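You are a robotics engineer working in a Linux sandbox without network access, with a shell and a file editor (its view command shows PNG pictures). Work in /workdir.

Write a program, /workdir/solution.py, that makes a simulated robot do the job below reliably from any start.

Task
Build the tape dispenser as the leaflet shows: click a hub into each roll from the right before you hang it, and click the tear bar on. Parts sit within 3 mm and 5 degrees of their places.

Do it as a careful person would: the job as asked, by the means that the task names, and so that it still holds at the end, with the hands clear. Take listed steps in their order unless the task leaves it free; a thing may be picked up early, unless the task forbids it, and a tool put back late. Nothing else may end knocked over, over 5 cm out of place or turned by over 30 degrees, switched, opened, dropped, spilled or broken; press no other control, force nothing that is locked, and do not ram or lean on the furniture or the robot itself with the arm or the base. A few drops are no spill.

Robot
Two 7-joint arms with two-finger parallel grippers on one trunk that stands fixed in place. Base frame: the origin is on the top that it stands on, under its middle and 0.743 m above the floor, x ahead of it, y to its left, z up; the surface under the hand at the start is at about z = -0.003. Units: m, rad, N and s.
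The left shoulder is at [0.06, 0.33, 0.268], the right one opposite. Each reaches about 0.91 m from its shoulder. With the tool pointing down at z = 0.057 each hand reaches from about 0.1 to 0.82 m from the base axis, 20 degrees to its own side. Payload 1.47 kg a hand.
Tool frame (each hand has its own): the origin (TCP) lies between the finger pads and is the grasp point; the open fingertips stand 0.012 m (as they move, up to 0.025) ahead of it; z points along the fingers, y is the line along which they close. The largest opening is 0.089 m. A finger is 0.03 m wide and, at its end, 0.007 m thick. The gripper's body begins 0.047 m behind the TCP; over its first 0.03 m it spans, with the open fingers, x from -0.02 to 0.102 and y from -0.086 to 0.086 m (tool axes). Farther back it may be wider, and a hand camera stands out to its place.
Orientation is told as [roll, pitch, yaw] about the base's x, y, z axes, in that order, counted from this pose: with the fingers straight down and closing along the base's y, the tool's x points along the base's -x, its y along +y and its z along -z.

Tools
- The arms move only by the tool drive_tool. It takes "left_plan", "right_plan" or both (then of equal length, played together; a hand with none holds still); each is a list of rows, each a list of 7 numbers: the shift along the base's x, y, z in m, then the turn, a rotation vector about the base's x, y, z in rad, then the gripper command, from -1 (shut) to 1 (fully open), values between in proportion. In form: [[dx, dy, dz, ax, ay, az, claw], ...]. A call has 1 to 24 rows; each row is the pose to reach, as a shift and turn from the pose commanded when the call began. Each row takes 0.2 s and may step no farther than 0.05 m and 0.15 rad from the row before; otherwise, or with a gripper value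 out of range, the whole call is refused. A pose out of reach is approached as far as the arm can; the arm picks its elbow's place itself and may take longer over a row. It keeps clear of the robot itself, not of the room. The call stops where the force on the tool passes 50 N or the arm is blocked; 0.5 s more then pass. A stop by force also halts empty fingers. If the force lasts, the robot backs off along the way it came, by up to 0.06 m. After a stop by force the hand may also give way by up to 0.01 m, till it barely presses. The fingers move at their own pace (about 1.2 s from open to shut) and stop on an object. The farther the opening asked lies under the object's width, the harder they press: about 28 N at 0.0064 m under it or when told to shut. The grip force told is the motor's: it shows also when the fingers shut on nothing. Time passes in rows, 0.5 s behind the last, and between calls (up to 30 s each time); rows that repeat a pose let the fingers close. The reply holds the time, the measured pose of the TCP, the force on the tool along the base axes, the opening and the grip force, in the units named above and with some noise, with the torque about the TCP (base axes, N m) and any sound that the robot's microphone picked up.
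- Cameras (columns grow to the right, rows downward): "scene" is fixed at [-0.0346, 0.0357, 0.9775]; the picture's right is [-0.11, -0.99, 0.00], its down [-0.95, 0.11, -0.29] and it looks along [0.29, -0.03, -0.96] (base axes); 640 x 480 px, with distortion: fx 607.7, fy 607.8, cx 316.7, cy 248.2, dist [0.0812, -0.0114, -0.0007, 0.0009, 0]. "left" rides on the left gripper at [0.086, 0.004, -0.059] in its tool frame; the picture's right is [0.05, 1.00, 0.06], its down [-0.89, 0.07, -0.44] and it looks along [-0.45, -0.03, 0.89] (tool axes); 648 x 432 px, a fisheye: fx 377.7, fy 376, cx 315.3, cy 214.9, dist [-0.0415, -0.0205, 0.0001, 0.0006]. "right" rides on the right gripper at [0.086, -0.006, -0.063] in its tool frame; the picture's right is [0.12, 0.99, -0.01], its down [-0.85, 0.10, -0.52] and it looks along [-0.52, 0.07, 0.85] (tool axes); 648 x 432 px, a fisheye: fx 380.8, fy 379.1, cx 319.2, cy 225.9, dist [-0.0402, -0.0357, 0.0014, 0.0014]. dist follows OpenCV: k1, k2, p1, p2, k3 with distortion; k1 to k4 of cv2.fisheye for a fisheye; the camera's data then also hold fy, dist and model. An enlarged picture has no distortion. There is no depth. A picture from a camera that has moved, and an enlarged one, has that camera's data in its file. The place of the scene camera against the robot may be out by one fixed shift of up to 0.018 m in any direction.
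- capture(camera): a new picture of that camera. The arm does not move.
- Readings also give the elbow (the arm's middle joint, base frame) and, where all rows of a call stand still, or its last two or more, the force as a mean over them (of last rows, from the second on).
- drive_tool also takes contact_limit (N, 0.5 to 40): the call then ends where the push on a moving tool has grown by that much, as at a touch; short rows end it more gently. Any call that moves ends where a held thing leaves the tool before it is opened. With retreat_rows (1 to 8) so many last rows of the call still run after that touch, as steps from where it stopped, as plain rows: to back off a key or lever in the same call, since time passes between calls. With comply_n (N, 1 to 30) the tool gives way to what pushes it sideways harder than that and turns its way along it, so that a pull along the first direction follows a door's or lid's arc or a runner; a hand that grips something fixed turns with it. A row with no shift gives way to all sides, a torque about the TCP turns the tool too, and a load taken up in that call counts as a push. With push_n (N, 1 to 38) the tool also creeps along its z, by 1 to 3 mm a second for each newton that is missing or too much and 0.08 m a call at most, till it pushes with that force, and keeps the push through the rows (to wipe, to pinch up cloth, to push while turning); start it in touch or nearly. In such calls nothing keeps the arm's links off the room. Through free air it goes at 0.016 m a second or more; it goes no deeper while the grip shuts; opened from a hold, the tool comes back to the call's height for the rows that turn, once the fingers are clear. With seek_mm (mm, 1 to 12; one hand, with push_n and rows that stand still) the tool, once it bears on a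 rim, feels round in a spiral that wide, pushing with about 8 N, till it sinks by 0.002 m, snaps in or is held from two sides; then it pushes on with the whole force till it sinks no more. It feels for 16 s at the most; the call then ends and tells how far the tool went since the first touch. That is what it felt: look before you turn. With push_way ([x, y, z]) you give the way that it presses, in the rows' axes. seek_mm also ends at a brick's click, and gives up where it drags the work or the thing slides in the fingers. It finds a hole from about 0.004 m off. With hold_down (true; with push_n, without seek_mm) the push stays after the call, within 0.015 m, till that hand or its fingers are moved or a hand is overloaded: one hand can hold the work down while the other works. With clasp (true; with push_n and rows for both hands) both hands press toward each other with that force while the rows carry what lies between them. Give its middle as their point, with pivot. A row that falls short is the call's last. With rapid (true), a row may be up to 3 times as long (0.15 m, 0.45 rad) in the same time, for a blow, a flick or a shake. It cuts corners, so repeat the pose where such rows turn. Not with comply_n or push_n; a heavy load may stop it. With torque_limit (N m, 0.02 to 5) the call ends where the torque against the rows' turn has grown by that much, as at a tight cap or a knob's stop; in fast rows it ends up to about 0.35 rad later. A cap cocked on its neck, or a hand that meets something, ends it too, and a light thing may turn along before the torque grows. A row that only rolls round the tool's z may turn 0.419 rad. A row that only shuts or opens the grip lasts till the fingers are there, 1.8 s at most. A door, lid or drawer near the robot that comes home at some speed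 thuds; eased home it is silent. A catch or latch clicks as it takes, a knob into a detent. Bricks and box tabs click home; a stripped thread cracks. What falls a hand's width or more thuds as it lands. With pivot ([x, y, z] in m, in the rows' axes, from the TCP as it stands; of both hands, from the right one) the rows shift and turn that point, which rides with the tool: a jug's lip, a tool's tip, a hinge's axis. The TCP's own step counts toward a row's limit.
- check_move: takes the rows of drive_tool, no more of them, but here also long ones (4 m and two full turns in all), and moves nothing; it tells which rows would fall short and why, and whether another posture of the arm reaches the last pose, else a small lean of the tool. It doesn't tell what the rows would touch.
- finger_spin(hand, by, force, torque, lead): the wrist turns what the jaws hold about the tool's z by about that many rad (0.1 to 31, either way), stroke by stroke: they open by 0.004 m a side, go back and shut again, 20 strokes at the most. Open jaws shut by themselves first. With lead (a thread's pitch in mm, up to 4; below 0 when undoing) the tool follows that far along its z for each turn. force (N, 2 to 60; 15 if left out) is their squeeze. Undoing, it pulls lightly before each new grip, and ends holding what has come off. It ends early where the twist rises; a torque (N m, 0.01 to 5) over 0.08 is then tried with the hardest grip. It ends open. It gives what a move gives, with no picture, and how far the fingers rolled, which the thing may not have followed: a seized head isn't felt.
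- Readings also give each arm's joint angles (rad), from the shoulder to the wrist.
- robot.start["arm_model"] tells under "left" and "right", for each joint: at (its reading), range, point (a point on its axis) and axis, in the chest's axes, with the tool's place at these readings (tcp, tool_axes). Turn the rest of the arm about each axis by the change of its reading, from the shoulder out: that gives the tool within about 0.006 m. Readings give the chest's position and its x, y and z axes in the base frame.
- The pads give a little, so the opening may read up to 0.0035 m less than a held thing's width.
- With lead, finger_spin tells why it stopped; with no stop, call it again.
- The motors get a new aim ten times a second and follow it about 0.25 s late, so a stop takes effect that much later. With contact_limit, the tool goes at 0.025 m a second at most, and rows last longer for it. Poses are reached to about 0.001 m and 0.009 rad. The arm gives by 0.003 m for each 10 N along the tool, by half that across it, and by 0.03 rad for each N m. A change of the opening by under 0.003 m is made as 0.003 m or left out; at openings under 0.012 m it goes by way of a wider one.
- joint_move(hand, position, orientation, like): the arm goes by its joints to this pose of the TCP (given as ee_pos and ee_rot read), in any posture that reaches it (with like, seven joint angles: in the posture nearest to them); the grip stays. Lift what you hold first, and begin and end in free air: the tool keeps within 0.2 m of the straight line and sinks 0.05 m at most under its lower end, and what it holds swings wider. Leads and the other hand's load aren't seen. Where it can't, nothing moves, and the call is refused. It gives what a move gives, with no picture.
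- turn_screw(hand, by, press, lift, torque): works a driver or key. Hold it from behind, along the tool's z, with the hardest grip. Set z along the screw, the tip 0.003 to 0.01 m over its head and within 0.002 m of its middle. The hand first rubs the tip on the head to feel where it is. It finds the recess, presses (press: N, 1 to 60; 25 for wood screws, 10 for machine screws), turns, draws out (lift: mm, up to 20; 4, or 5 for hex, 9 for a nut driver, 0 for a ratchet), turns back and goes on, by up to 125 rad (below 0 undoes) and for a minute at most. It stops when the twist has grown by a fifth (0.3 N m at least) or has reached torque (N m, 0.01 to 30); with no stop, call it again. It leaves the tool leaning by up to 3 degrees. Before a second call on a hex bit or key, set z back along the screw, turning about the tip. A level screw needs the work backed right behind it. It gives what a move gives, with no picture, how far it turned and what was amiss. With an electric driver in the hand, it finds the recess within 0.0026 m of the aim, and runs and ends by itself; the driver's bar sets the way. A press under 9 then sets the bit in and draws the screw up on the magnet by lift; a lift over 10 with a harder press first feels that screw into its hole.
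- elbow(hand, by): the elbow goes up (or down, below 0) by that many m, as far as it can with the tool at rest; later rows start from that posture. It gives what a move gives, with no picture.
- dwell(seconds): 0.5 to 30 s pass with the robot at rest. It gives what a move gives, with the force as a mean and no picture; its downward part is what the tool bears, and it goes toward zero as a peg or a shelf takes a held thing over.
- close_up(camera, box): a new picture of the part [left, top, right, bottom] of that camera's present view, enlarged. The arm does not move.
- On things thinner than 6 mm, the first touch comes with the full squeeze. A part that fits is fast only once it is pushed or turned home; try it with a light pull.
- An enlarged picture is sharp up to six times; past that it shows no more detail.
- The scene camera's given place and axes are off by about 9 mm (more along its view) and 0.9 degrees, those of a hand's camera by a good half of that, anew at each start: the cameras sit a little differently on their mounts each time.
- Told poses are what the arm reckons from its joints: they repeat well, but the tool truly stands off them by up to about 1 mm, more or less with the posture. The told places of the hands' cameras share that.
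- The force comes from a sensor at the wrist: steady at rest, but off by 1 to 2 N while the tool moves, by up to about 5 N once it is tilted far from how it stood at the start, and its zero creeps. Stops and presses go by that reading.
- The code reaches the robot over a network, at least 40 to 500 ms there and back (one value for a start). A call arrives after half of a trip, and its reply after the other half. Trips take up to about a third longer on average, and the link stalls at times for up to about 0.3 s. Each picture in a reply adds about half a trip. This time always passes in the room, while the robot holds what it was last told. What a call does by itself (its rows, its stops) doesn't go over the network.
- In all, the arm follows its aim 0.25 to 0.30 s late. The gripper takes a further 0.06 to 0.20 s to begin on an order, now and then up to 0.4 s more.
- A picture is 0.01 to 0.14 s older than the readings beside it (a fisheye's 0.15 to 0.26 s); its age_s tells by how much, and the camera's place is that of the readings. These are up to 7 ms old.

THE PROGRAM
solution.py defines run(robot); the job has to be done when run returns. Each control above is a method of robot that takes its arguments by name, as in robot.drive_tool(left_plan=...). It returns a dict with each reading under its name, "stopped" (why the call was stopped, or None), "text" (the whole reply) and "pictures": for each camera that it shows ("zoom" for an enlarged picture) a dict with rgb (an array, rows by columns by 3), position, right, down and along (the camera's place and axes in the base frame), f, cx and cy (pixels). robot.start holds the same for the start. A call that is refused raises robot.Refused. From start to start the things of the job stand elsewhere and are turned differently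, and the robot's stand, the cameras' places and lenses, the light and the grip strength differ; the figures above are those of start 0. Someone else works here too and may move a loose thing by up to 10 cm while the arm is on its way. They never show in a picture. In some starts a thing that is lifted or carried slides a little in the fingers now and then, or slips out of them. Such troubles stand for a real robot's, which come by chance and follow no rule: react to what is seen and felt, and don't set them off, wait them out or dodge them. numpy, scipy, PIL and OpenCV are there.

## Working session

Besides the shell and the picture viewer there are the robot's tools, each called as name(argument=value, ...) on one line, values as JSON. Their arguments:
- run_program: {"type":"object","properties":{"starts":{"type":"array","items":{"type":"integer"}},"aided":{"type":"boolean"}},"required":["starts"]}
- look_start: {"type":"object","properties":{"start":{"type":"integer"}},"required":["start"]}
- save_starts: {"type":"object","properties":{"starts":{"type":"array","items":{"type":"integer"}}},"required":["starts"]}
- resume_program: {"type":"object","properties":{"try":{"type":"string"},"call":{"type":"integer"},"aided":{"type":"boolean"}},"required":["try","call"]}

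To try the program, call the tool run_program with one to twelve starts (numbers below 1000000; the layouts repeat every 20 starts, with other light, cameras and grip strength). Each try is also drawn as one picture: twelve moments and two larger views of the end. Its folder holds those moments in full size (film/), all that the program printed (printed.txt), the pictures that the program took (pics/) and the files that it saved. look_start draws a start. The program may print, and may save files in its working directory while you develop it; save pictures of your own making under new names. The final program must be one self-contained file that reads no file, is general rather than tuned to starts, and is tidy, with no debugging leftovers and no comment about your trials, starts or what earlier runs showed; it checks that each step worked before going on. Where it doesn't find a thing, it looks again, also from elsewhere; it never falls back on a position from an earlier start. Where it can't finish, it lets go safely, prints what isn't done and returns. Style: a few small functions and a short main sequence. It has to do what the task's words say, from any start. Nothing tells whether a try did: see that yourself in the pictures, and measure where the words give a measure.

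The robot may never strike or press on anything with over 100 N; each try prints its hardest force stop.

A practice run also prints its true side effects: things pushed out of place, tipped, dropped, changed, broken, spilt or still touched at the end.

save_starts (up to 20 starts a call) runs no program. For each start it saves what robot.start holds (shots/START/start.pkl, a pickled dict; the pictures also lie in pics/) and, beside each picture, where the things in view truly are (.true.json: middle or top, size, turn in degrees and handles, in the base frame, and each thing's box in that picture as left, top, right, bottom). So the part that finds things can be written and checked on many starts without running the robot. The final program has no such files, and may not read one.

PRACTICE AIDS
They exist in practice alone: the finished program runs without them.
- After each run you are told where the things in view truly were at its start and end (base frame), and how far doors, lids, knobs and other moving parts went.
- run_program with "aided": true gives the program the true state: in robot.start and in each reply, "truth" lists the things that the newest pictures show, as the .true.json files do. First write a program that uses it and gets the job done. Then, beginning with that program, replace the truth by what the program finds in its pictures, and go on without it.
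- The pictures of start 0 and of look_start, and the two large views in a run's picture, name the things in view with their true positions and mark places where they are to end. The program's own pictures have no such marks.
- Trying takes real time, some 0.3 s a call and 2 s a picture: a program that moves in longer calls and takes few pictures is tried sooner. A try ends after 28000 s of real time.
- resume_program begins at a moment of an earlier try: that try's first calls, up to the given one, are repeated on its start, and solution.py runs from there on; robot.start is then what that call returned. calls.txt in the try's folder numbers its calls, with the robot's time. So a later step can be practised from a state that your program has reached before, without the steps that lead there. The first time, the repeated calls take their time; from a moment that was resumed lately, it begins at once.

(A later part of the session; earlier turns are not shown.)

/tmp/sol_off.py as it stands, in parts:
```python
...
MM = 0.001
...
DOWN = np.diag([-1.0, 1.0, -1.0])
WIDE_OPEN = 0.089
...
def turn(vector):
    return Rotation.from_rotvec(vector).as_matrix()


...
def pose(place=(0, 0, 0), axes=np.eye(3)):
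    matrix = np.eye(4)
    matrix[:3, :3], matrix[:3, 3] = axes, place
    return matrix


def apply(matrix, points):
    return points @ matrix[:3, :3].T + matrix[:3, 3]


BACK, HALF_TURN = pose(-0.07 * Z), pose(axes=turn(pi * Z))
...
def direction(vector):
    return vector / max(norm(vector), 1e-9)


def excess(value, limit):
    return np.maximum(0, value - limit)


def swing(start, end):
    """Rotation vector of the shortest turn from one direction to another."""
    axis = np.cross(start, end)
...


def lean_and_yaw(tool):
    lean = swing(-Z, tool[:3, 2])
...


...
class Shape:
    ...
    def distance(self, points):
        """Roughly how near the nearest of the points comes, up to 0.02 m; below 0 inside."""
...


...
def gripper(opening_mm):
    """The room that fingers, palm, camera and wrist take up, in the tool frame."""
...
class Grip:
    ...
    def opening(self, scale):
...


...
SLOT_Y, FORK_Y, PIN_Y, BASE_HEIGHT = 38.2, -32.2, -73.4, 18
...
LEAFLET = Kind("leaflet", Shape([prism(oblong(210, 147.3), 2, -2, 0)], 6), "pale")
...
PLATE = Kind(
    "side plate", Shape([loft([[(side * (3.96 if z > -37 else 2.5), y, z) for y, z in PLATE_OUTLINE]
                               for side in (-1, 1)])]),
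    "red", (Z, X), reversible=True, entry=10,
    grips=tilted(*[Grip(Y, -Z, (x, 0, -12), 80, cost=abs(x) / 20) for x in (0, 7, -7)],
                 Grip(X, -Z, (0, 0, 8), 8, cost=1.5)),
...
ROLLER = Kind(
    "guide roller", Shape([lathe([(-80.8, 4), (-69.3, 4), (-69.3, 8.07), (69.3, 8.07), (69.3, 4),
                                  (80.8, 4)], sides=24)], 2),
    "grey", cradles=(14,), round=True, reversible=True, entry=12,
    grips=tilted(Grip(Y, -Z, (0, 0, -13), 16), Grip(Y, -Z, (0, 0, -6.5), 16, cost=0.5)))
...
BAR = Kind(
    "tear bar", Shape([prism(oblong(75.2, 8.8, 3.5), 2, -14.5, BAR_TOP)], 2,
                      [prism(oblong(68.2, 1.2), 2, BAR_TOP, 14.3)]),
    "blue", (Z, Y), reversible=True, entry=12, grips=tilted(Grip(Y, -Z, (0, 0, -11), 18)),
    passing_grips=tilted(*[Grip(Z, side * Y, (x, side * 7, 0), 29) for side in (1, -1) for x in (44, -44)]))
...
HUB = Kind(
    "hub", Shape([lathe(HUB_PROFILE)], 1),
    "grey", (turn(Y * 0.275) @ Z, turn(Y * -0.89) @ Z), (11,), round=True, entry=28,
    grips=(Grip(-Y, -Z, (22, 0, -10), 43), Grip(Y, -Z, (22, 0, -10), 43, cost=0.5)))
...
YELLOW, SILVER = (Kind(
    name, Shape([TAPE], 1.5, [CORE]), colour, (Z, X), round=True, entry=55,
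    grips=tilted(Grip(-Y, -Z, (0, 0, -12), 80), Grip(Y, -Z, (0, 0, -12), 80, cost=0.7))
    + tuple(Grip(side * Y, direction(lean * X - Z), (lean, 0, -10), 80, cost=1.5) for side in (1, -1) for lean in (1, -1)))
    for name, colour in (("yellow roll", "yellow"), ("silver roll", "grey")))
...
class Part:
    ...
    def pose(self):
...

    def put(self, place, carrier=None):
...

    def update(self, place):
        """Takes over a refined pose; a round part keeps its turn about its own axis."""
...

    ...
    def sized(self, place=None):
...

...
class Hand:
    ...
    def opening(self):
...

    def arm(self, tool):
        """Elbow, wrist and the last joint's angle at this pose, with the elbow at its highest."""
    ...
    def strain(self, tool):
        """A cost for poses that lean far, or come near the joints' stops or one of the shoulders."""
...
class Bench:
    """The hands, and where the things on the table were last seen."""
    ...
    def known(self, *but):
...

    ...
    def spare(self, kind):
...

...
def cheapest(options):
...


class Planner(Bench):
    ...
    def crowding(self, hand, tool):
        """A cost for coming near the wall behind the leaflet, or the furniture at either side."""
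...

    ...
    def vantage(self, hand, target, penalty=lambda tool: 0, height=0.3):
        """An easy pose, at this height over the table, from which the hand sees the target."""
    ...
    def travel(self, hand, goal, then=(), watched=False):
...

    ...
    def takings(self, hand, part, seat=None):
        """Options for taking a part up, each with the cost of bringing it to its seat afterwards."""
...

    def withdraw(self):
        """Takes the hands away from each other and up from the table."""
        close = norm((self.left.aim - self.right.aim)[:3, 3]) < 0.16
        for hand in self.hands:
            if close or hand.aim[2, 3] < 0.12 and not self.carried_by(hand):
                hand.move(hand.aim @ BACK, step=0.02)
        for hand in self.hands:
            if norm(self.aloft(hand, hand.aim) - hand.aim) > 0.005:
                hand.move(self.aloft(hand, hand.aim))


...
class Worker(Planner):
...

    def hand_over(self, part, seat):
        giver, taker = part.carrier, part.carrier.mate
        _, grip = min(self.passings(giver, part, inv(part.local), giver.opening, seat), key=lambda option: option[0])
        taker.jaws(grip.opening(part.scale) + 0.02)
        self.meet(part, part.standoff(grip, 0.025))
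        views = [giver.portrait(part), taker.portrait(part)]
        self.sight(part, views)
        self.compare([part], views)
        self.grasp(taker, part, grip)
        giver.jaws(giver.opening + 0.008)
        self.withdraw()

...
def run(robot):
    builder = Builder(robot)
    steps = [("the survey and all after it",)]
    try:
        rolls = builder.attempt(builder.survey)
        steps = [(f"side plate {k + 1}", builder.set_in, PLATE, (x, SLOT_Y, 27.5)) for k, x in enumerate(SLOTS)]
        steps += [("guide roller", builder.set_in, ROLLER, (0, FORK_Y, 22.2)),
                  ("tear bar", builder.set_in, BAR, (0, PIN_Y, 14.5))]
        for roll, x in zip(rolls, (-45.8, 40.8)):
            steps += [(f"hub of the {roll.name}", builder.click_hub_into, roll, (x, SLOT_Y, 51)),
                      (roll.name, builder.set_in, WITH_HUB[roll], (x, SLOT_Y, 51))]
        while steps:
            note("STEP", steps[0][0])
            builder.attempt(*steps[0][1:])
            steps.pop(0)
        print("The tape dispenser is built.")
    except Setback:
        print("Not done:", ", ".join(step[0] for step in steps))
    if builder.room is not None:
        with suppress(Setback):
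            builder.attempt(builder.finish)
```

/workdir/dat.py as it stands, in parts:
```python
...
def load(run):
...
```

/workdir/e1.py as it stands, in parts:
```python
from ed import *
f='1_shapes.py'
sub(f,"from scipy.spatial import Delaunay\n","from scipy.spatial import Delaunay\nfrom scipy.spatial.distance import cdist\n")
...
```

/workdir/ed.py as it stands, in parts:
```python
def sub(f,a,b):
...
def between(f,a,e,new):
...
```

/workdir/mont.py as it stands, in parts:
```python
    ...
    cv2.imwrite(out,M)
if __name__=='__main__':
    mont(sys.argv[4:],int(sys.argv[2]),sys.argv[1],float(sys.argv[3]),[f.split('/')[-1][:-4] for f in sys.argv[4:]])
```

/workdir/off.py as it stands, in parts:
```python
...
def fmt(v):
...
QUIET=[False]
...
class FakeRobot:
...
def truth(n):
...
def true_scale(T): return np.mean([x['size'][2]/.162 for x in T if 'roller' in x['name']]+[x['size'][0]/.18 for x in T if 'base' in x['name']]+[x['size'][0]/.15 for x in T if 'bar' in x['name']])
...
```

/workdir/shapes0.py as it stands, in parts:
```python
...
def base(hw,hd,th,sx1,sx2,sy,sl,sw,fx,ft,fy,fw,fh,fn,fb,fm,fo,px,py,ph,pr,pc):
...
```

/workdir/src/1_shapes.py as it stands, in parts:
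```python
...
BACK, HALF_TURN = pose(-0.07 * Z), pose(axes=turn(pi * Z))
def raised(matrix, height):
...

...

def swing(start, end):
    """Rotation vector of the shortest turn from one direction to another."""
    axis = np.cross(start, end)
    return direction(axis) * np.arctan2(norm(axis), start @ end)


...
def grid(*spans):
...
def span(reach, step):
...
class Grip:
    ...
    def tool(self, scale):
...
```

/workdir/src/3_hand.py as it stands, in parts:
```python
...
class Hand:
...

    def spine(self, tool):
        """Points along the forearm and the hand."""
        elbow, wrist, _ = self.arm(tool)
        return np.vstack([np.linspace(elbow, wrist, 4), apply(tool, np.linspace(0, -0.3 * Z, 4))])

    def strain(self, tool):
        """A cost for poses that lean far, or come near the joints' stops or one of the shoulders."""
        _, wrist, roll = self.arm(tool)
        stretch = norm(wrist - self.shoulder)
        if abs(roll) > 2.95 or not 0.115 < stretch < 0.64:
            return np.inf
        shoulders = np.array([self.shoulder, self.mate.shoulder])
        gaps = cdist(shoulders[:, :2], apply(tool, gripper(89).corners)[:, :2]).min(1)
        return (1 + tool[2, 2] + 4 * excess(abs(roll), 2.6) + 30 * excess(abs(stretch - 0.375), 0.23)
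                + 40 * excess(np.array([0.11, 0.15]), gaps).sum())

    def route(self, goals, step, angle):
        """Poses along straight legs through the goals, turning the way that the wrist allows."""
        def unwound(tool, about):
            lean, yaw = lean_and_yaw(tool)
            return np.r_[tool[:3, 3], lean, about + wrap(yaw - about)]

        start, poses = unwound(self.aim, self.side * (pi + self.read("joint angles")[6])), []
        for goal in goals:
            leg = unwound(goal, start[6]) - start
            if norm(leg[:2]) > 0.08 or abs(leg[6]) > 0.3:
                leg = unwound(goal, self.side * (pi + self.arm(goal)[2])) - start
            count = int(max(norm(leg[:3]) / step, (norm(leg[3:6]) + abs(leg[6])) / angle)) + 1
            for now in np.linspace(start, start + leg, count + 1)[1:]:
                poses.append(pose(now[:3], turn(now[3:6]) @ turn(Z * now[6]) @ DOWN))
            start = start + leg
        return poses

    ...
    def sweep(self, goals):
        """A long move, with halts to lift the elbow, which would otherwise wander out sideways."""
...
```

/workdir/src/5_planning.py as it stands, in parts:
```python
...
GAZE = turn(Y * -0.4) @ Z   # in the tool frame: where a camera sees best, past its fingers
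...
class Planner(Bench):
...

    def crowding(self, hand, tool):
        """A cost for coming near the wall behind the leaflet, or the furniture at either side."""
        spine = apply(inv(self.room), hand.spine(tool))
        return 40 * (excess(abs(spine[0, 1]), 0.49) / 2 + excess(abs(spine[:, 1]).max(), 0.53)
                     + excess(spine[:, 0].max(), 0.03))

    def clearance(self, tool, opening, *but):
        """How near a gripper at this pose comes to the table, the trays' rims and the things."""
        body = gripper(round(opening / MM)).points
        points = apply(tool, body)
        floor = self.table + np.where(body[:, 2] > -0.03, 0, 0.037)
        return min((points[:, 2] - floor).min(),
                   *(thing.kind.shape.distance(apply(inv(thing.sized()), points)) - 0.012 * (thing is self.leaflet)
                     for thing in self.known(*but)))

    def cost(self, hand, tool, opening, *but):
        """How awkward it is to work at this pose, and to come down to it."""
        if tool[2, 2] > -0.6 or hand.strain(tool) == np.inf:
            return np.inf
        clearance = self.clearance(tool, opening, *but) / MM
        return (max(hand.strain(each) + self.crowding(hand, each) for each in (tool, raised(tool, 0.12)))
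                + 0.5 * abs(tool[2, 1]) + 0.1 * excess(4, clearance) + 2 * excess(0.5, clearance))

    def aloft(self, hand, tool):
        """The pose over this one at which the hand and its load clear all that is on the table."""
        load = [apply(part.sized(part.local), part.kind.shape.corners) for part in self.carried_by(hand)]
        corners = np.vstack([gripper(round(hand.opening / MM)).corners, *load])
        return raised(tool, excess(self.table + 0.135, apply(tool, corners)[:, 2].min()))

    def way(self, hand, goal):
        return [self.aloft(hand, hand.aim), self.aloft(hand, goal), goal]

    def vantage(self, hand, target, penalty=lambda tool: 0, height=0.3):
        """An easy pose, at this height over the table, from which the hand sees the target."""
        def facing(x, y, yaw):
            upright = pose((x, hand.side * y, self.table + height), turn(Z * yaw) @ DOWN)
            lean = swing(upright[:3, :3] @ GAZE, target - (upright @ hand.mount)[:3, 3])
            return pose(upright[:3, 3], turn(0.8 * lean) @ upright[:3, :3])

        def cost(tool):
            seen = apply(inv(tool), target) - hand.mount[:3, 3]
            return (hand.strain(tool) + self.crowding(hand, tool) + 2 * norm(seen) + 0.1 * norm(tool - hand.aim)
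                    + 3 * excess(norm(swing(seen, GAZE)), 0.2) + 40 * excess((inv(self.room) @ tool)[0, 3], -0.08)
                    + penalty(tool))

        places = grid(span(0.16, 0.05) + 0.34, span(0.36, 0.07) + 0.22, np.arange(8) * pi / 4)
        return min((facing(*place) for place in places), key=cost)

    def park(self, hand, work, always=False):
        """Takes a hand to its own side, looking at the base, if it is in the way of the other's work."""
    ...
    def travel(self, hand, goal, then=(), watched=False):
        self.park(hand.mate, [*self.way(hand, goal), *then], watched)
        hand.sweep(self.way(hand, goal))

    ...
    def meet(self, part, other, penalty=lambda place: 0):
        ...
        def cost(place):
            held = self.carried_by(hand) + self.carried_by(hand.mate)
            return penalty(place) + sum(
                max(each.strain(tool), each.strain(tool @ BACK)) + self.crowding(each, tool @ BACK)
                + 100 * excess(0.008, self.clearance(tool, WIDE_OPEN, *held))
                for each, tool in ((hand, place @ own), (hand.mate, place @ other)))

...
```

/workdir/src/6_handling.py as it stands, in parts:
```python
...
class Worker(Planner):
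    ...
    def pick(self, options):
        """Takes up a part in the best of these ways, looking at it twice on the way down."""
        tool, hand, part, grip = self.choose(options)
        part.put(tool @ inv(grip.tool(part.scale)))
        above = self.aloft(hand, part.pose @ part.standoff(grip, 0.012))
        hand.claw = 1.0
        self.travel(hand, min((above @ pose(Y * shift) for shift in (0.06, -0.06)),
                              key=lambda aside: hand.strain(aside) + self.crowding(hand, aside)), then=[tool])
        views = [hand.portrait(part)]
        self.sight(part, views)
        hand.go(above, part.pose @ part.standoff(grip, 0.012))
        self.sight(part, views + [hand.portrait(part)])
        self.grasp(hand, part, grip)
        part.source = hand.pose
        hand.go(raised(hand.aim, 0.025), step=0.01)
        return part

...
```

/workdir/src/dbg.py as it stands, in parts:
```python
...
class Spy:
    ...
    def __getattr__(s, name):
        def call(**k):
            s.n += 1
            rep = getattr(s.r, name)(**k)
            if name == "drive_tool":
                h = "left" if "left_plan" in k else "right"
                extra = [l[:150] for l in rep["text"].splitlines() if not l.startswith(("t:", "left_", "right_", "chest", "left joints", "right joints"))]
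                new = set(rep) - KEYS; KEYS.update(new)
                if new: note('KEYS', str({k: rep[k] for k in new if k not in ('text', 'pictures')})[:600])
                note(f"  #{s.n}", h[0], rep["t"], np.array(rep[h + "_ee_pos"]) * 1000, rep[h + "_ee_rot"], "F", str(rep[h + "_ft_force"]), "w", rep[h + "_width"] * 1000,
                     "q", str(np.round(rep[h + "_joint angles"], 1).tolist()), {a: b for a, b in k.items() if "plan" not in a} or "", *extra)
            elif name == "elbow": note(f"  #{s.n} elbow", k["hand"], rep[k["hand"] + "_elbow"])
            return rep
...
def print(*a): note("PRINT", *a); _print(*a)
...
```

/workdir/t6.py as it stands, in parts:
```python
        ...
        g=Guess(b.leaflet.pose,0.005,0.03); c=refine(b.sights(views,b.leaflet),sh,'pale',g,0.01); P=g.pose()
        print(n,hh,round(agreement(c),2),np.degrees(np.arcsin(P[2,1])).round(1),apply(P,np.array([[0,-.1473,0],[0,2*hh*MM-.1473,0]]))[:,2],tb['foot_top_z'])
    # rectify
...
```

View /workdir/v/a.png

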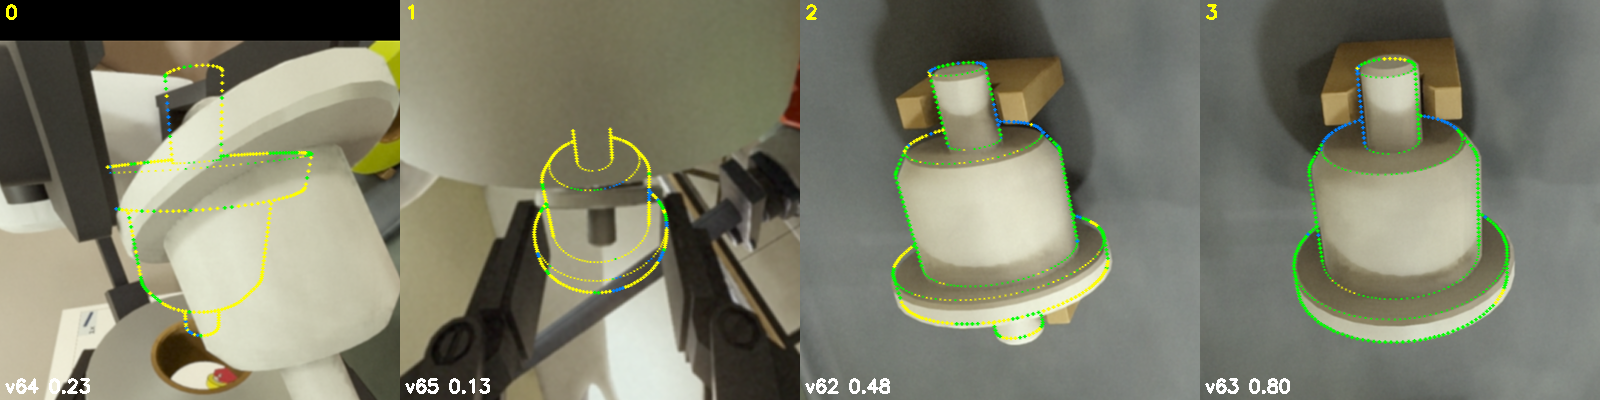

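```bash
cd /workdir; cat > dry.py <<'E'
"""kinematics-only dry run of the planner"""
from off import *
from multiprocessing import Pool
class Refused(Exception): pass
class DryRobot:
    Refused=Refused
    def __init__(s,n):
        s.start=dict(FakeRobot(n).start); s.state={k:v for k,v in s.start.items() if k.startswith(('left','right'))}; s.state.update(stopped=None,text=''); s.rows=[]; s.calls=0; s.step='survey'
    def set(s,h,T):
        e,_,q=h.arm(T); s.state=dict(s.state)
        s.state.update({h.name+'_ee_pos':T[:3,3],h.name+'_ee_rot':Rotation.from_matrix(T[:3,:3]@DOWN).as_euler('xyz'),h.name+'_elbow':e,h.name+'_joint angles':[0]*6+[q]})
    def drive_tool(s,**k):
        h=s.b.left if 'left_plan' in k else s.b.right; s.calls+=1
        for r in k[h.name+'_plan']:
            T=pose(h.aim[:3,3]+r[:3],turn(r[3:6])@h.aim[:3,:3])
            if s.b.room is not None: s.rows.append((s.step,s.calls,h,T,h.mate.aim,s.where()))
        s.set(h,T); s.state[h.name+'_width']=(r[6]+1)/2*WIDE_OPEN if r[6]>-1 else s.width
        return s.state
    def where(s):
        f=sys._getframe(); n=[]
        while f: n.append(f.f_code.co_name); f=f.f_back
        return '/'.join(x for x in n[::-1] if x in('park','meet','pick','insert','withdraw','hand_over','finish','survey'))
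class Dry(Builder):
    def survey(b):
        for hand in b.hands:
            T=pose((0.36,hand.side*.26,.3),turn(Y*.4)@turn(Z*hand.side*.26)@DOWN); b.left.robot.set(hand,T); hand.aim=T
        for hand in b.hands: hand.reply=hand.robot.state
        for hand in b.hands: b.travel(hand, b.vantage(hand, apply(b.room, np.array([-0.26, 0.27 * hand.side, 0]))))
        return b.order
    def sight(b,*a): pass
    def compare(b,*a): pass
    def look_at(b,*a): return []
    def inspect(b,*a): pass
    def review(b,*a): pass
    def press(b,*a): return True
    def grasp(b,hand,part,grip): hand.robot.width=grip.width*b.unit; super().grasp(hand,part,grip)
    def choose(b,options):
        r=super().choose(options); b.costs.append((b.left.robot.step,round(cheapest(options),1))); return r
Hand.portrait=lambda *a:None
def scene(n,seed):
    rng=np.random.default_rng(seed*20+n); R=DryRobot(n); b=R.b=Dry(R); b.costs=[]; T=truth(n); sc=true_scale(T)
    W=pose() if not seed else pose((.3+rng.uniform(-.02,.02),rng.uniform(-.04,.04),0),turn(Z*rng.uniform(-.12,.12)))@pose((-.3,0,0))
    P=lambda t,d=0,dz=0: W@pose(np.array(t['centre'])+dz*Z,turn(Z*np.radians(t['yaw']+d)))
    get=lambda k:[t for t in T if k in t['name'] and 'tray' not in t['name']]
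    for p in [b.base,*b.parts]: p.scale=sc
    ba=get('base')[0]; b.base.put(P(ba,0 if not seed else rng.uniform(0,360),ba['foot_top_z'][0]+.018*sc-ba['centre'][2]))
    b.leaflet.put(P(get('leaflet')[0])@pose(axes=turn(X*pi/3)))
    room = pose(b.leaflet.pose[:3, 3], turn(swing(Y, b.leaflet.pose[:3, 0] * (-1, -1, 0))))
    b.room = room @ pose(apply(inv(room) @ b.base.sized(), -BASE_HEIGHT * MM * Z) * (0, 1, 1))
    for kind,k in ((PLATE,'plate'),(BAR,'bar'),(ROLLER,'roller'),(YELLOW,'yellow'),(SILVER,'silver'),(HUB,'hub')):
        for p,t in zip(b.spare(kind),get(k)):
            Q=P(t,90*kind.round)
            if kind is HUB and Q[:3,0]@b.room[:3,1]<0: Q=Q@HALF_TURN
            if kind is BAR and t['tilt']>45: Q=Q@pose(axes=turn(X*pi/2*rng.choice([1,-1])))
            p.put(Q)
    b.order=[YELLOW,SILVER][::rng.choice([1,-1])]
    return b
def cupboard(b,h,T):
    e,w,_=h.arm(T); ax=direction(np.cross(e-h.shoulder,w-e))
    pts=apply(inv(b.room),np.vstack([e+.065*ax,e-.065*ax,np.linspace(e,w,5),apply(T,np.linspace(-.1*Z,-.3*Z,4))]))
    return norm(np.c_[excess(-.2,pts[:,0]),excess(pts[:,1],-.59),excess(.355,pts[:,2])],axis=1).min()-.05
def one(a,full=False):
    n,seed=a; QUIET[0]=not full; b=scene(n,seed); R=b.left.robot; out=[]; t0=time.time()
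    S.Builder=lambda r:b
    def nt(*a):
        if a[0]=='STEP': R.step=a[1]
        if full: print(*[fmt(x) for x in a])
    S.note=nt; S.print=lambda *a: out.append(R.step+':'+' '.join(a))
    S.run(R); w={}
    for step,c,h,T,M,where in R.rows:
        e,wr,q=h.arm(T); dense=lambda h,T:np.vstack([np.linspace(h.shoulder,h.arm(T)[0],6),np.linspace(*h.arm(T)[:2],8),apply(T,np.linspace(-.1*Z,-.3*Z,5))])
        g=apply(T,gripper(89).corners)
        m=dict(cup=cupboard(b,h,T),stretch=norm(wr-h.shoulder),q7=3.14-abs(q),arms=cdist(dense(h,T),dense(h.mate,M)).min(),own=cdist([h.shoulder[:2]],g[:,:2]).min(),oth=cdist([h.mate.shoulder[:2]],g[:,:2]).min(),
               pole=norm(g[:,:2],axis=1).min(),leaf=LEAFLET.shape.distance(apply(inv(b.leaflet.pose),g)))
        for k,v in m.items():
            if k not in w or v<w[k][0]: w[k]=(v,step,h.name[0],where,c)
    lim=dict(cup=.015,stretch=.14,q7=.15,arms=.15,own=.1,oth=.14,leaf=.012,pole=.1)
    s=f"{n}/{seed} rows {len(R.rows)} {time.time()-t0:.0f}s "+' '.join(f"{st[-12:]}={c}" for st,c in b.costs if c>3.5)+''.join(f"\n      {k} {v[0]:.3f} {v[1:]}" for k,v in w.items() if v[0]<lim[k])
    s+=''.join('\n   !! '+o[:110] for o in dict.fromkeys(out) if 'is built' not in o)
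    return (s,b) if full else s
if __name__=='__main__':
    seeds=eval(sys.argv[1]) if len(sys.argv)>1 else [0]; ns=eval(sys.argv[2]) if len(sys.argv)>2 else range(20)
    with Pool(os.cpu_count()) as p:
        for s in p.imap(one,[(n,s) for s in seeds for n in ns]): print(s)
E
nproc; time python dry.py
```

```text
2
0/0 rows 1426 10s silver roll=6.0 yellow roll=6.0
      cup 0.004 ('hub of the yellow roll', 'r', 'pick/park', 153)
      stretch 0.119 ('hub of the yellow roll', 'r', 'pick', 168)
1/0 rows 1701 12s  yellow roll=5.7 silver roll=6.9
      cup 0.014 ('yellow roll', 'r', 'park', 156)
      own 0.095 ('side plate 4', 'r', 'pick/park', 63)
      oth 0.067 ('hub of the yellow roll', 'l', 'pick', 123)
      pole 0.039 ('hub of the yellow roll', 'l', 'pick', 119)
2/0 rows 1551 11s yellow roll=6.2 silver roll=5.8
      cup 0.000 ('hub of the yellow roll', 'r', 'pick/park', 116)
      oth 0.139 ('hub of the yellow roll', 'l', 'pick', 122)
3/0 rows 1561 11s silver roll=5.2 yellow roll=7.2
      cup 0.012 ('hub of the silver roll', 'r', 'pick/park', 113)
      pole 0.060 ('guide roller', 'l', '', 96)
4/0 rows 1663 11s silver roll=5.1 yellow roll=7.0
      own 0.085 ('tear bar', 'l', 'pick', 98)
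5/0 rows 1524 9s silver roll=8.0 yellow roll=5.4
6/0 rows 1593 9s tear bar=3.6 yellow roll=5.4 silver roll=5.4
      cup 0.006 ('hub of the yellow roll', 'r', 'pick/park', 110)
      stretch 0.127 ('tear bar', 'l', 'pick', 98)
      own 0.060 ('tear bar', 'l', 'pick', 100)
7/0 rows 1648 11s 
      cup 0.007 ('hub of the yellow roll', 'r', 'pick/park', 170)
8/0 rows 1395 9s yellow roll=3.8
      cup 0.013 ('hub of the silver roll', 'r', 'pick/park', 100)
9/0 rows 1721 9s yellow roll=4.1 silver roll=8.9
      cup -0.050 ('hub of the yellow roll', 'r', 'pick', 114)
      stretch 0.127 ('silver roll', 'r', 'finish/park', 219)
      own 0.039 ('hub of the yellow roll', 'r', 'pick/park', 122)
      oth 0.130 ('hub of the yellow roll', 'l', 'pick', 126)
      pole 0.003 ('hub of the yellow roll', 'r', 'pick', 115)
10/0 rows 1444 9s silver roll=6.3  yellow roll=4.0 yellow roll=6.3
      stretch 0.120 ('hub of the yellow roll', 'r', 'pick', 166)
      oth 0.126 ('hub of the yellow roll', 'l', 'pick', 157)
11/0 rows 1562 9s silver roll=5.0
12/0 rows 1777 11s 
13/0 rows 1635 9s 
      cup -0.010 ('hub of the silver roll', 'r', 'pick/park', 114)
      stretch 0.135 ('hub of the silver roll', 'r', 'pick', 129)
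14/0 rows 1585 10s yellow roll=6.2 silver roll=4.0
15/0 rows 1493 10s silver roll=7.4 yellow roll=9.3
      own 0.096 ('hub of the yellow roll', 'r', 'pick', 172)
      oth 0.127 ('hub of the yellow roll', 'l', 'pick', 163)
16/0 rows 1513 10s silver roll=4.3 yellow roll=4.3
      stretch 0.124 ('hub of the yellow roll', 'r', 'pick', 172)
      own 0.099 ('hub of the yellow roll', 'r', 'meet', 177)
      pole 0.061 ('guide roller', 'l', '', 90)
17/0 rows 1402 9s silver roll=6.1 yellow roll=6.1
      pole 0.088 ('silver roll', 'l', 'insert', 146)
18/0 rows 1541 9s 
19/0 rows 1753 11s yellow roll=4.6
real	1m42.063s
user	3m13.404s
sys	0m0.183s
```

```bash
cd /workdir; for n in 0 5 7 10 17; do grep -E "^chose" runs/021_start$n/log.txt | awk '{printf "%s ",$2}'; echo; done; cat > t1.py <<'E'
from dry import *
oc=Dry.choose
def ch(b,options):
    r=oc(b,options)
    if len(r)==2 and cheapest(options)>3:
        part=[p for p in b.parts if p.carrier in b.hands][0]; h=part.carrier; T=r[0]; pts=apply(T,gripper(round(h.opening/MM)+10).points)
        print(h.name,cheapest(options),h.strain(T),b.crowding(h,T),part.grip.approach,part.grip.cost,lean_and_yaw(T),[(t.name[:6],round(1000*t.kind.shape.distance(apply(inv(t.sized()),pts)),1)) for t in b.known(part)])
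    return r
Dry.choose=ch
for n in (0,15): one((n,0))
E
python t1.py | sed 's/np.float64//g'
```

```text
0.174 0.124 0.008 0 0.012 0.001 0.187 0.18 0.364 0.363 0.729 0.296 1.62 0.5 1.66 0.034 2.71 1.41 0.889 2.25 0.045 
0.139 0.129 0.016 0.001 0.018 0 0.162 0.06 0.775 0.489 0.935 0.307 1.74 0 1.87 0.519 1.57 0 1.51 0 
0.311 0.031 0.011 0.001 0.313 0.03 0.322 0.188 0.325 0.333 2.38 0.586 0.099 1.43 0.5 2.04 0 2.8 0.246 2.26 1.13 2.64 0.054 
0.173 0.121 0.009 0.001 0.013 0.001 0.182 0.156 0.366 0.339 0.397 0.302 0.351 4.67 0.117 0.098 1.77 0 1.81 1.01 1.95 0.047 
0.203 0.131 0.229 0 0.34 0.033 0.199 0.142 0.372 0.296 0.476 0.234 1.51 0.5 1.91 0.033 1.53 1.42 1.91 0.027 
left 6.023953985488791 0.031087578289355267 0.0 [-0.247  0.    -0.969] 0.25 (array([-0.081,  0.236,  0.   ]), (-2.8099800957108703)) [('base', (20.0)), ('leafle', (20.0)), ('side p', (-2.2)), ('side p', (-1.8)), ('side p', (18.3)), ('side p', (11.4)), ('tear b', (20.0)), ('guide ', (20.0)), ('yellow', (20.0)), ('hub', (20.0))]
left 6.023953985489256 0.031087578289355045 0.0 [-0.247  0.    -0.969] 0.25 (array([-0.081,  0.236,  0.   ]), (-2.8099800957108703)) [('base', (19.6)), ('leafle', (20.0)), ('side p', (20.0)), ('side p', (20.0)), ('side p', (-2.2)), ('side p', (-1.8)), ('tear b', (20.0)), ('guide ', (20.0)), ('silver', (20.0))]
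left 7.372280217553998 0.031087578289354934 0.0 [-0.247  0.    -0.969] 0.25 (array([-0.161,  0.192,  0.   ]), (-2.4434609527920617)) [('base', (20.0)), ('leafle', (20.0)), ('side p', (-2.8)), ('side p', (-2.4)), ('side p', (20.0)), ('side p', (14.4)), ('tear b', (20.0)), ('guide ', (20.0)), ('yellow', (20.0)), ('hub', (20.0))]
left 9.290860733200935 0.12241743810962702 0.0 [-0.479  0.    -0.878] 0.5 (array([-0.321,  0.383,  0.   ]), (-2.443460952792061)) [('base', (18.3)), ('leafle', (20.0)), ('side p', (20.0)), ('side p', (20.0)), ('side p', (-2.6)), ('side p', (-3.7)), ('tear b', (20.0)), ('guide ', (20.0)), ('silver', (20.0))]
```

```bash
cd /workdir; cp -r src src_v2; python - <<'E'
from ed import *
sub('/workdir/dry.py',"if r[6]>-1 else s.width","if r[6]>-1 else h.width")
sub('/workdir/dry.py',"hand.robot.width=","hand.width=")
sub('/workdir/dry.py',"g=apply(T,gripper(89).corners)","g=apply(T,gripper(89).points[::3])")
sub('/workdir/dry.py',"pole=.1)","pole=.075)")
between('3_hand.py','    def spine(self','    def route(','''    def spine(self, tool):
        """Points inside the elbow, the forearm and the hand, down to the TCP."""
        elbow, wrist, _ = self.arm(tool)
        hinge = 0.065 * direction((wrist - self.shoulder)[[1, 0, 2]] * (1, -1, 0))
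        return np.vstack([elbow + hinge, elbow - hinge, (2 * elbow + wrist) / 3, (elbow + 2 * wrist) / 3, wrist,
                          apply(tool, np.outer((-0.3, -0.2, -0.1, 0), Z))])

    def strain(self, tool):
        """A cost for poses that lean far, or come near the joints' stops, the shoulders or the trunk."""
        _, wrist, roll = self.arm(tool)
        stretch = norm(wrist - self.shoulder)
        posts = np.array([self.shoulder[:2], self.mate.shoulder[:2], (0, 0)])
        gaps = cdist(posts, apply(tool, gripper(89).points[::5])[:, :2]).min(1)
        return (1 + tool[2, 2] + overstep(abs(roll), 2.55, 0.2) + overstep(abs(stretch - 0.385), 0.215, 0.018)
                + overstep(np.array([0.12, 0.16, 0.1]), gaps, 0.018))

''')
sub('1_shapes.py','''def swing(''','''def overstep(value, limit, unit):
    """A cost that grows steeply once the value is past its limit."""
    return np.sum((excess(value, limit) / unit) ** 2)


def swing(''')
between('5_planning.py','    def crowding(','    def clearance(','''    def unease(self, hand, tool):
        """The arm's strain, and a cost for nearing the leaflet, the wall or cupboards on it at either side."""
        x, y, z = apply(inv(self.room), hand.spine(tool)).T
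        cupboards = norm([excess(-0.21, x), excess(0.59, abs(y)), excess(0.35, z)], axis=0).min()
        return (hand.strain(tool) + overstep(0.09, cupboards, 0.012) + overstep(x.max(), 0.02, 0.02)
                + overstep(x[-1], -0.09, 0.03))

''')
between('5_planning.py','    def cost(self, hand','    def aloft(','''    def cost(self, hand, tool, opening, *but):
        """How awkward it is to work at this pose, and to come down to it."""
        if tool[2, 2] > -0.6 or abs(hand.arm(tool)[2]) > 2.95:
            return np.inf
        clearance = self.clearance(tool, opening, *but) / MM
        return (max(self.unease(hand, each) for each in (tool, raised(tool, 0.12)))
                + 0.5 * abs(tool[2, 1]) + 0.1 * excess(4, clearance) + 2 * excess(0.5, clearance))

''')
between('5_planning.py','    def way(','    def vantage(','''    def way(self, hand, goal):
        """Up, across and down to the goal. The way across bends where a straight one would be awkward."""
        up = self.aloft(hand, hand.aim)
        straight = hand.route([up, self.aloft(hand, goal)], 0.035, 0.12)[len(hand.route([up], 0.035, 0.12)) - 1:]
        shares = np.sin(np.linspace(0, pi, len(straight)))

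        def bent(bend):
            return [pose(bend * share) @ tool for share, tool in zip(shares, straight)]

        def cost(bend):
            return 8 * norm(bend) + np.mean([self.unease(hand, tool) for tool in bent(bend)[::2]])

        bends = span(min(0.12, 0.012 * len(straight), cost(0 * X) / 8), 0.04)
        return [self.aloft(hand, tool) for tool in bent(min(grid(bends, bends, [0]), key=cost))] + [goal]

''')
sub('5_planning.py','''            return (hand.strain(tool) + self.crowding(hand, tool) + 2 * norm(seen) + 0.1 * norm(tool - hand.aim)
                    + 3 * excess(norm(swing(seen, GAZE)), 0.2) + 40 * excess((inv(self.room) @ tool)[0, 3], -0.08)
                    + penalty(tool))''','''            return (self.unease(hand, tool) + 2 * norm(seen) + 0.1 * norm(tool - hand.aim)
                    + 3 * excess(norm(swing(seen, GAZE)), 0.2) + penalty(tool))''')
sub('5_planning.py','''        self.park(hand.mate, [*self.way(hand, goal), *then], watched)
        hand.sweep(self.way(hand, goal))''','''        way = self.way(hand, goal)
        self.park(hand.mate, [*way, *then], watched)
        hand.sweep(way)''')
sub('5_planning.py',"max(each.strain(tool), each.strain(tool @ BACK)) + self.crowding(each, tool @ BACK)","max(self.unease(each, tool), self.unease(each, tool @ BACK))")
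sub('6_handling.py',"hand.strain(aside) + self.crowding(hand, aside)","self.unease(hand, aside)")
E
time python dry.py
```

```text
0/0 rows 1611 9s 
1/0 rows 949 11s 
   !! hub of the yellow roll:Setback: no hand gets there.
   !! hub of the yellow roll:Not done: hub of the yellow roll, yellow roll, hub of the silver roll, silver roll
2/0 rows 1644 11s 
3/0 rows 1600 10s 
      cup 0.015 ('hub of the silver roll', 'r', 'pick/park', 110)
      own 0.087 ('hub of the yellow roll', 'r', 'pick', 174)
4/0 rows 1833 10s tear bar=5.5
      own 0.086 ('tear bar', 'l', 'pick', 108)
5/0 rows 1580 9s 
6/0 rows 675 5s 
   !! tear bar:Setback: no hand gets there.
   !! tear bar:Not done: tear bar, hub of the yellow roll, yellow roll, hub of the silver roll, silver roll
7/0 rows 1746 11s 
8/0 rows 1462 9s 
9/0 rows 1741 11s  yellow roll=9.1  yellow roll=4.7  silver roll=3.8  silver roll=4.4
      cup -0.016 ('silver roll', 'r', 'finish/park', 222)
      oth 0.130 ('hub of the yellow roll', 'l', 'pick', 132)
      pole 0.052 ('hub of the yellow roll', 'r', 'pick', 122)
10/0 rows 1509 9s  yellow roll=6.1
      oth 0.131 ('hub of the yellow roll', 'l', 'pick', 160)
11/0 rows 1636 9s 
12/0 rows 1879 11s 
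13/0 rows 1644 10s 
14/0 rows 1658 9s 
15/0 rows 1569 9s  yellow roll=5.2
      own 0.096 ('hub of the yellow roll', 'r', 'pick', 175)
      oth 0.129 ('hub of the yellow roll', 'l', 'pick', 166)
16/0 rows 1644 9s 
17/0 rows 1504 8s 
18/0 rows 1607 9s 
19/0 rows 1847 12s 
real	1m42.645s
user	3m13.356s
sys	0m0.106s
```

```bash
cd /workdir; cat > t1.py <<'E'
from dry import *
for n in range(20):
    b=scene(n,0); print(n,' '.join(f"{p.name[:6]} {p.pose[0,3]:.2f},{p.pose[1,3]:.2f} r={d:.3f}" for p in b.parts for d in [min(norm(p.pose[:2,3]-h.shoulder[:2]) for h in b.hands)] if d<0.2))
def detail(n,kind):
    b=scene(n,0)
    for p in b.spare(kind):
      for h in b.hands:
        for c,T,_,_,g in sorted(b.takings(h,p),key=lambda o:o[0])[:1]:
            e,w,q=h.arm(T); posts = np.array([h.shoulder[:2], h.mate.shoulder[:2], (0, 0)])
            print(n,p.name,h.name,round(c,1),'strain',round(h.strain(T),1),'un',round(b.unease(h,raised(T,.12)),1),'stretch %.3f q7 %.1f'%(norm(w-h.shoulder),q),cdist(posts, apply(T, gripper(89).points[::5])[:, :2]).min(1),'clear %.1f'%(1000*b.clearance(T,g.opening(p.scale),p)),lean_and_yaw(T)[0])
BAR.passing_grips=()
detail(6,BAR);detail(4,BAR);detail(1,HUB);detail(1,YELLOW);detail(9,HUB);detail(9,YELLOW);detail(10,HUB);detail(10,YELLOW)
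E
python t1.py
```

```text
0 tear b 0.23,0.26 r=0.186 hub 0.26,-0.33 r=0.195
1 yellow 0.21,-0.32 r=0.154 hub 0.21,-0.43 r=0.180
2 hub 0.23,-0.35 r=0.174
3 hub 0.21,-0.27 r=0.164
4 tear b 0.22,0.35 r=0.158
5 
6 tear b 0.19,0.35 r=0.133 guide  0.24,0.35 r=0.185
7 hub 0.23,-0.32 r=0.167
8 hub 0.23,-0.35 r=0.169
9 hub 0.17,-0.22 r=0.159 hub 0.08,-0.16 r=0.171
10 yellow 0.24,-0.31 r=0.183
11 
12 tear b 0.22,0.23 r=0.192
13 hub 0.25,-0.29 r=0.198
14 hub 0.22,-0.34 r=0.163
15 tear b 0.22,0.25 r=0.176 yellow 0.21,-0.24 r=0.176 hub 0.21,-0.33 r=0.152
16 hub 0.23,-0.26 r=0.187
17 hub 0.22,-0.29 r=0.166
18 
19 hub 0.25,-0.33 r=0.187
6 tear bar left 17.0 strain 16.5 un 10.9 stretch 0.127 q7 2.6 [0.061 0.5   0.244] clear 7.2 [ 0.487  0.112 -0.   ]
6 tear bar right 32.6 strain 30.4 un 30.4 stretch 0.510 q7 -0.8 [0.5   0.061 0.244] clear 7.2 [ 0.487  0.112 -0.   ]
4 tear bar left 5.1 strain 4.6 un 3.5 stretch 0.152 q7 2.6 [0.087 0.509 0.27 ] clear 7.2 [ 0.483  0.129 -0.   ]
4 tear bar right 18.9 strain 16.7 un 16.7 stretch 0.519 q7 -0.9 [0.509 0.087 0.27 ] clear 7.2 [ 0.483  0.129 -0.   ]
1 hub left 34.1 strain 25.2 un 30.6 stretch 0.686 q7 -0.3 [0.703 0.131 0.408] clear 8.0 [-0.024 -0.348  0.   ]
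1 hub right 0.0 strain 0.0 un 0.0 stretch 0.207 q7 -1.8 [0.195 0.691 0.443] clear 3.9 [ 0. -0.  0.]
1 hub left 45.1 strain 35.3 un 42.6 stretch 0.678 q7 -0.3 [0.699 0.087 0.396] clear 8.0 [ 0. -0.  0.]
1 hub right 1.8 strain 0.2 un 0.2 stretch 0.185 q7 1.4 [0.113 0.71  0.413] clear 8.0 [ 0.024  0.348 -0.   ]
1 yellow roll left 18.8 strain 16.2 un 16.2 stretch 0.478 q7 -1.6 [0.427 0.088 0.198] clear 8.0 [-0.784  0.041  0.   ]
1 yellow roll right 6.2 strain 4.7 un 3.4 stretch 0.195 q7 2.8 [0.088 0.427 0.198] clear 8.0 [-0.784  0.041  0.   ]
9 hub left 4.7 strain 2.8 un 2.8 stretch 0.470 q7 2.4 [0.462 0.13  0.188] clear 7.1 [ 0. -0.  0.]
9 hub right 18.6 strain 1.6 un 0.1 stretch 0.148 q7 -0.8 [0.137 0.481 0.217] clear -1.2 [ 0.18   0.299 -0.   ]
9 hub left 4.4 strain 2.5 un 2.5 stretch 0.397 q7 2.5 [0.379 0.135 0.087] clear 7.1 [ 0. -0.  0.]
9 hub right 35.0 strain 2.7 un 1.8 stretch 0.142 q7 -1.0 [0.132 0.411 0.133] clear -13.7 [ 0.36   0.598 -0.   ]
9 yellow roll left 4.2 strain 1.6 un 1.6 stretch 0.269 q7 -2.3 [0.233 0.232 0.08 ] clear 8.0 [-0.673  0.405  0.   ]
9 yellow roll right 3.2 strain 2.7 un 2.7 stretch 0.323 q7 0.1 [0.248 0.258 0.071] clear 5.7 [-0.429  0.258  0.   ]
10 hub left 25.3 strain 17.1 un 21.7 stretch 0.674 q7 -0.2 [0.694 0.153 0.408] clear 8.0 [ 0.012 -0.349  0.   ]
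10 hub right 0.0 strain 0.0 un 0.0 stretch 0.228 q7 -1.8 [0.217 0.673 0.439] clear 7.1 [ 0. -0.  0.]
10 hub left 30.7 strain 21.8 un 28.1 stretch 0.667 q7 -0.2 [0.69  0.11  0.398] clear 8.0 [ 0. -0.  0.]
10 hub right 1.6 strain 0.1 un 0.1 stretch 0.210 q7 1.4 [0.137 0.7   0.414] clear 8.0 [-0.012  0.349  0.   ]
10 yellow roll left 9.6 strain 6.8 un 6.8 stretch 0.474 q7 -1.6 [0.418 0.114 0.2  ] clear 8.0 [-0.785 -0.027  0.   ]
10 yellow roll right 1.4 strain 0.9 un 0.7 stretch 0.163 q7 -0.7 [0.106 0.474 0.231] clear 6.7 [-0.5   -0.017  0.   ]
```

```bash
cd /workdir; ls runs/*/reach.pkl; cat > t1.py <<'E'
from off import *
f=glob.glob('runs/*/reach.pkl')[0]; n=int(f.split('start')[1].split('/')[0]); b=Bench(FakeRobot(n))
for name,tag,poses,row,why,mp,me in pickle.load(open(f,'rb')):
    h=b.left if name=='left' else b.right
    if name=='left' and tag[0]=='own': continue
    if tag[2]>0.1: continue
    T=poses[(row or len(poses)+1)-2]; e,w,q=h.arm(T); g=apply(T,gripper(89).points); s=(h if tag[0]=='own' else h.mate).shoulder
    d=norm(g[:,:2]-s[:2],axis=1); lo=g[:,2]<0.17
    print(name[0],*tag,row,why[-14:],'s %.3f lo %.3f hi %.3f'%(norm(w-h.shoulder),d[lo].min(),d[~lo].min()),end=' | ' if tag[3] in(0,.25,1.2,.7) else '\n')
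E
python t1.py
```

```text
runs/020_start10/reach.pkl
l cross 2.6 0.04 1.2 15  the other arm s 0.439 lo 0.114 hi 0.108 | l cross 2.6 0.04 0.7 19  the other arm s 0.514 lo 0.052 hi 0.052 | l cross 2.6 0.04 0.3 15 e robot's body s 0.556 lo 0.075 hi 0.091
l cross 1.3 0.04 1.2 15  the other arm s 0.439 lo 0.084 hi 0.088 | l cross 1.3 0.04 0.7 19  the other arm s 0.514 lo 0.066 hi 0.062 | l cross 1.3 0.04 0.3 18 e robot's body s 0.558 lo 0.090 hi 0.084
l cross 0 0.04 1.2 15  the other arm s 0.439 lo 0.090 hi 0.090 | l cross 0 0.04 0.7 15 e robot's body s 0.495 lo 0.072 hi 0.096 | l cross 0 0.04 0.3 15 e robot's body s 0.556 lo 0.072 hi 0.098
l cross -1.3 0.04 1.2 15  the other arm s 0.439 lo 0.065 hi 0.102 | l cross -1.3 0.04 0.7 13 e robot's body s 0.486 lo 0.077 hi 0.135 | l cross -1.3 0.04 0.3 14 e robot's body s 0.555 lo 0.073 hi 0.112
l cross -2.6 0.04 1.2 15  the other arm s 0.439 lo 0.072 hi 0.097 | l cross -2.6 0.04 0.7 15 e robot's body s 0.495 lo 0.074 hi 0.093 | l cross -2.6 0.04 0.3 17 e robot's body s 0.557 lo 0.070 hi 0.070
r own -2.3 0.04 0 15  the shoulder) s 0.096 lo 0.100 hi 0.100 | r own -2.3 0.04 0.25 18 e robot's body s 0.131 lo 0.092 hi 0.102 | r own -2.3 0.04 0.5 19 e robot's body s 0.184 lo 0.085 hi 0.122
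r own -1.5 0.04 0 15  the shoulder) s 0.096 lo 0.083 hi 0.110 | r own -1.5 0.04 0.25 18 e robot's body s 0.131 lo 0.071 hi 0.115 | r own -1.5 0.04 0.5 18 e robot's body s 0.193 lo 0.088 hi 0.146
r own -0.7 0.04 0 15  the shoulder) s 0.096 lo 0.104 hi 0.104 | r own -0.7 0.04 0.25 18 e robot's body s 0.131 lo 0.095 hi 0.105 | r own -0.7 0.04 0.5 20 e robot's body s 0.174 lo 0.081 hi 0.116
r own 0 0.04 0 14  the shoulder) s 0.106 lo 0.141 hi 0.135 | r own 0 0.04 0.25 21 e robot's body s 0.102 lo 0.091 hi 0.104 | r own 0 0.04 0.5 23 e robot's body s 0.144 lo 0.084 hi 0.122
r own 0.7 0.04 0 15  the shoulder) s 0.096 lo 0.104 hi 0.104 | r own 0.7 0.04 0.25 18 e robot's body s 0.131 lo 0.095 hi 0.105 | r own 0.7 0.04 0.5 19 e robot's body s 0.184 lo 0.090 hi 0.125
r own 1.5 0.04 0 15  the shoulder) s 0.096 lo 0.083 hi 0.110 | r own 1.5 0.04 0.25 18 e robot's body s 0.131 lo 0.071 hi 0.114 | r own 1.5 0.04 0.5 18 e robot's body s 0.193 lo 0.088 hi 0.145
r own 2.3 0.04 0 13 e robot's body s 0.116 lo 0.120 hi 0.120 | r own 2.3 0.04 0.25 18 e robot's body s 0.131 lo 0.092 hi 0.101 | r own 2.3 0.04 0.5 19 e robot's body s 0.184 lo 0.085 hi 0.121
r cross 2.6 0.04 1.2 14  the other arm s 0.430 lo 0.123 hi 0.118 | r cross 2.6 0.04 0.7 18  the other arm s 0.509 lo 0.061 hi 0.061 | r cross 2.6 0.04 0.3 15 e robot's body s 0.556 lo 0.075 hi 0.091
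r cross 1.3 0.04 1.2 14  the other arm s 0.430 lo 0.094 hi 0.098 | r cross 1.3 0.04 0.7 18  the other arm s 0.509 lo 0.075 hi 0.071 | r cross 1.3 0.04 0.3 18 e robot's body s 0.558 lo 0.090 hi 0.084
r cross 0 0.04 1.2 14  the other arm s 0.430 lo 0.100 hi 0.100 | r cross 0 0.04 0.7 15 e robot's body s 0.495 lo 0.072 hi 0.096 | r cross 0 0.04 0.3 15 e robot's body s 0.556 lo 0.072 hi 0.098
r cross -1.3 0.04 1.2 14  the other arm s 0.430 lo 0.074 hi 0.112 | r cross -1.3 0.04 0.7 13 e robot's body s 0.486 lo 0.077 hi 0.135 | r cross -1.3 0.04 0.3 14 e robot's body s 0.556 lo 0.073 hi 0.112
r cross -2.6 0.04 1.2 14  the other arm s 0.430 lo 0.082 hi 0.107 | r cross -2.6 0.04 0.7 15 e robot's body s 0.495 lo 0.074 hi 0.093 | r cross -2.6 0.04 0.3 17 e robot's body s 0.557 lo 0.070 hi 0.070
```

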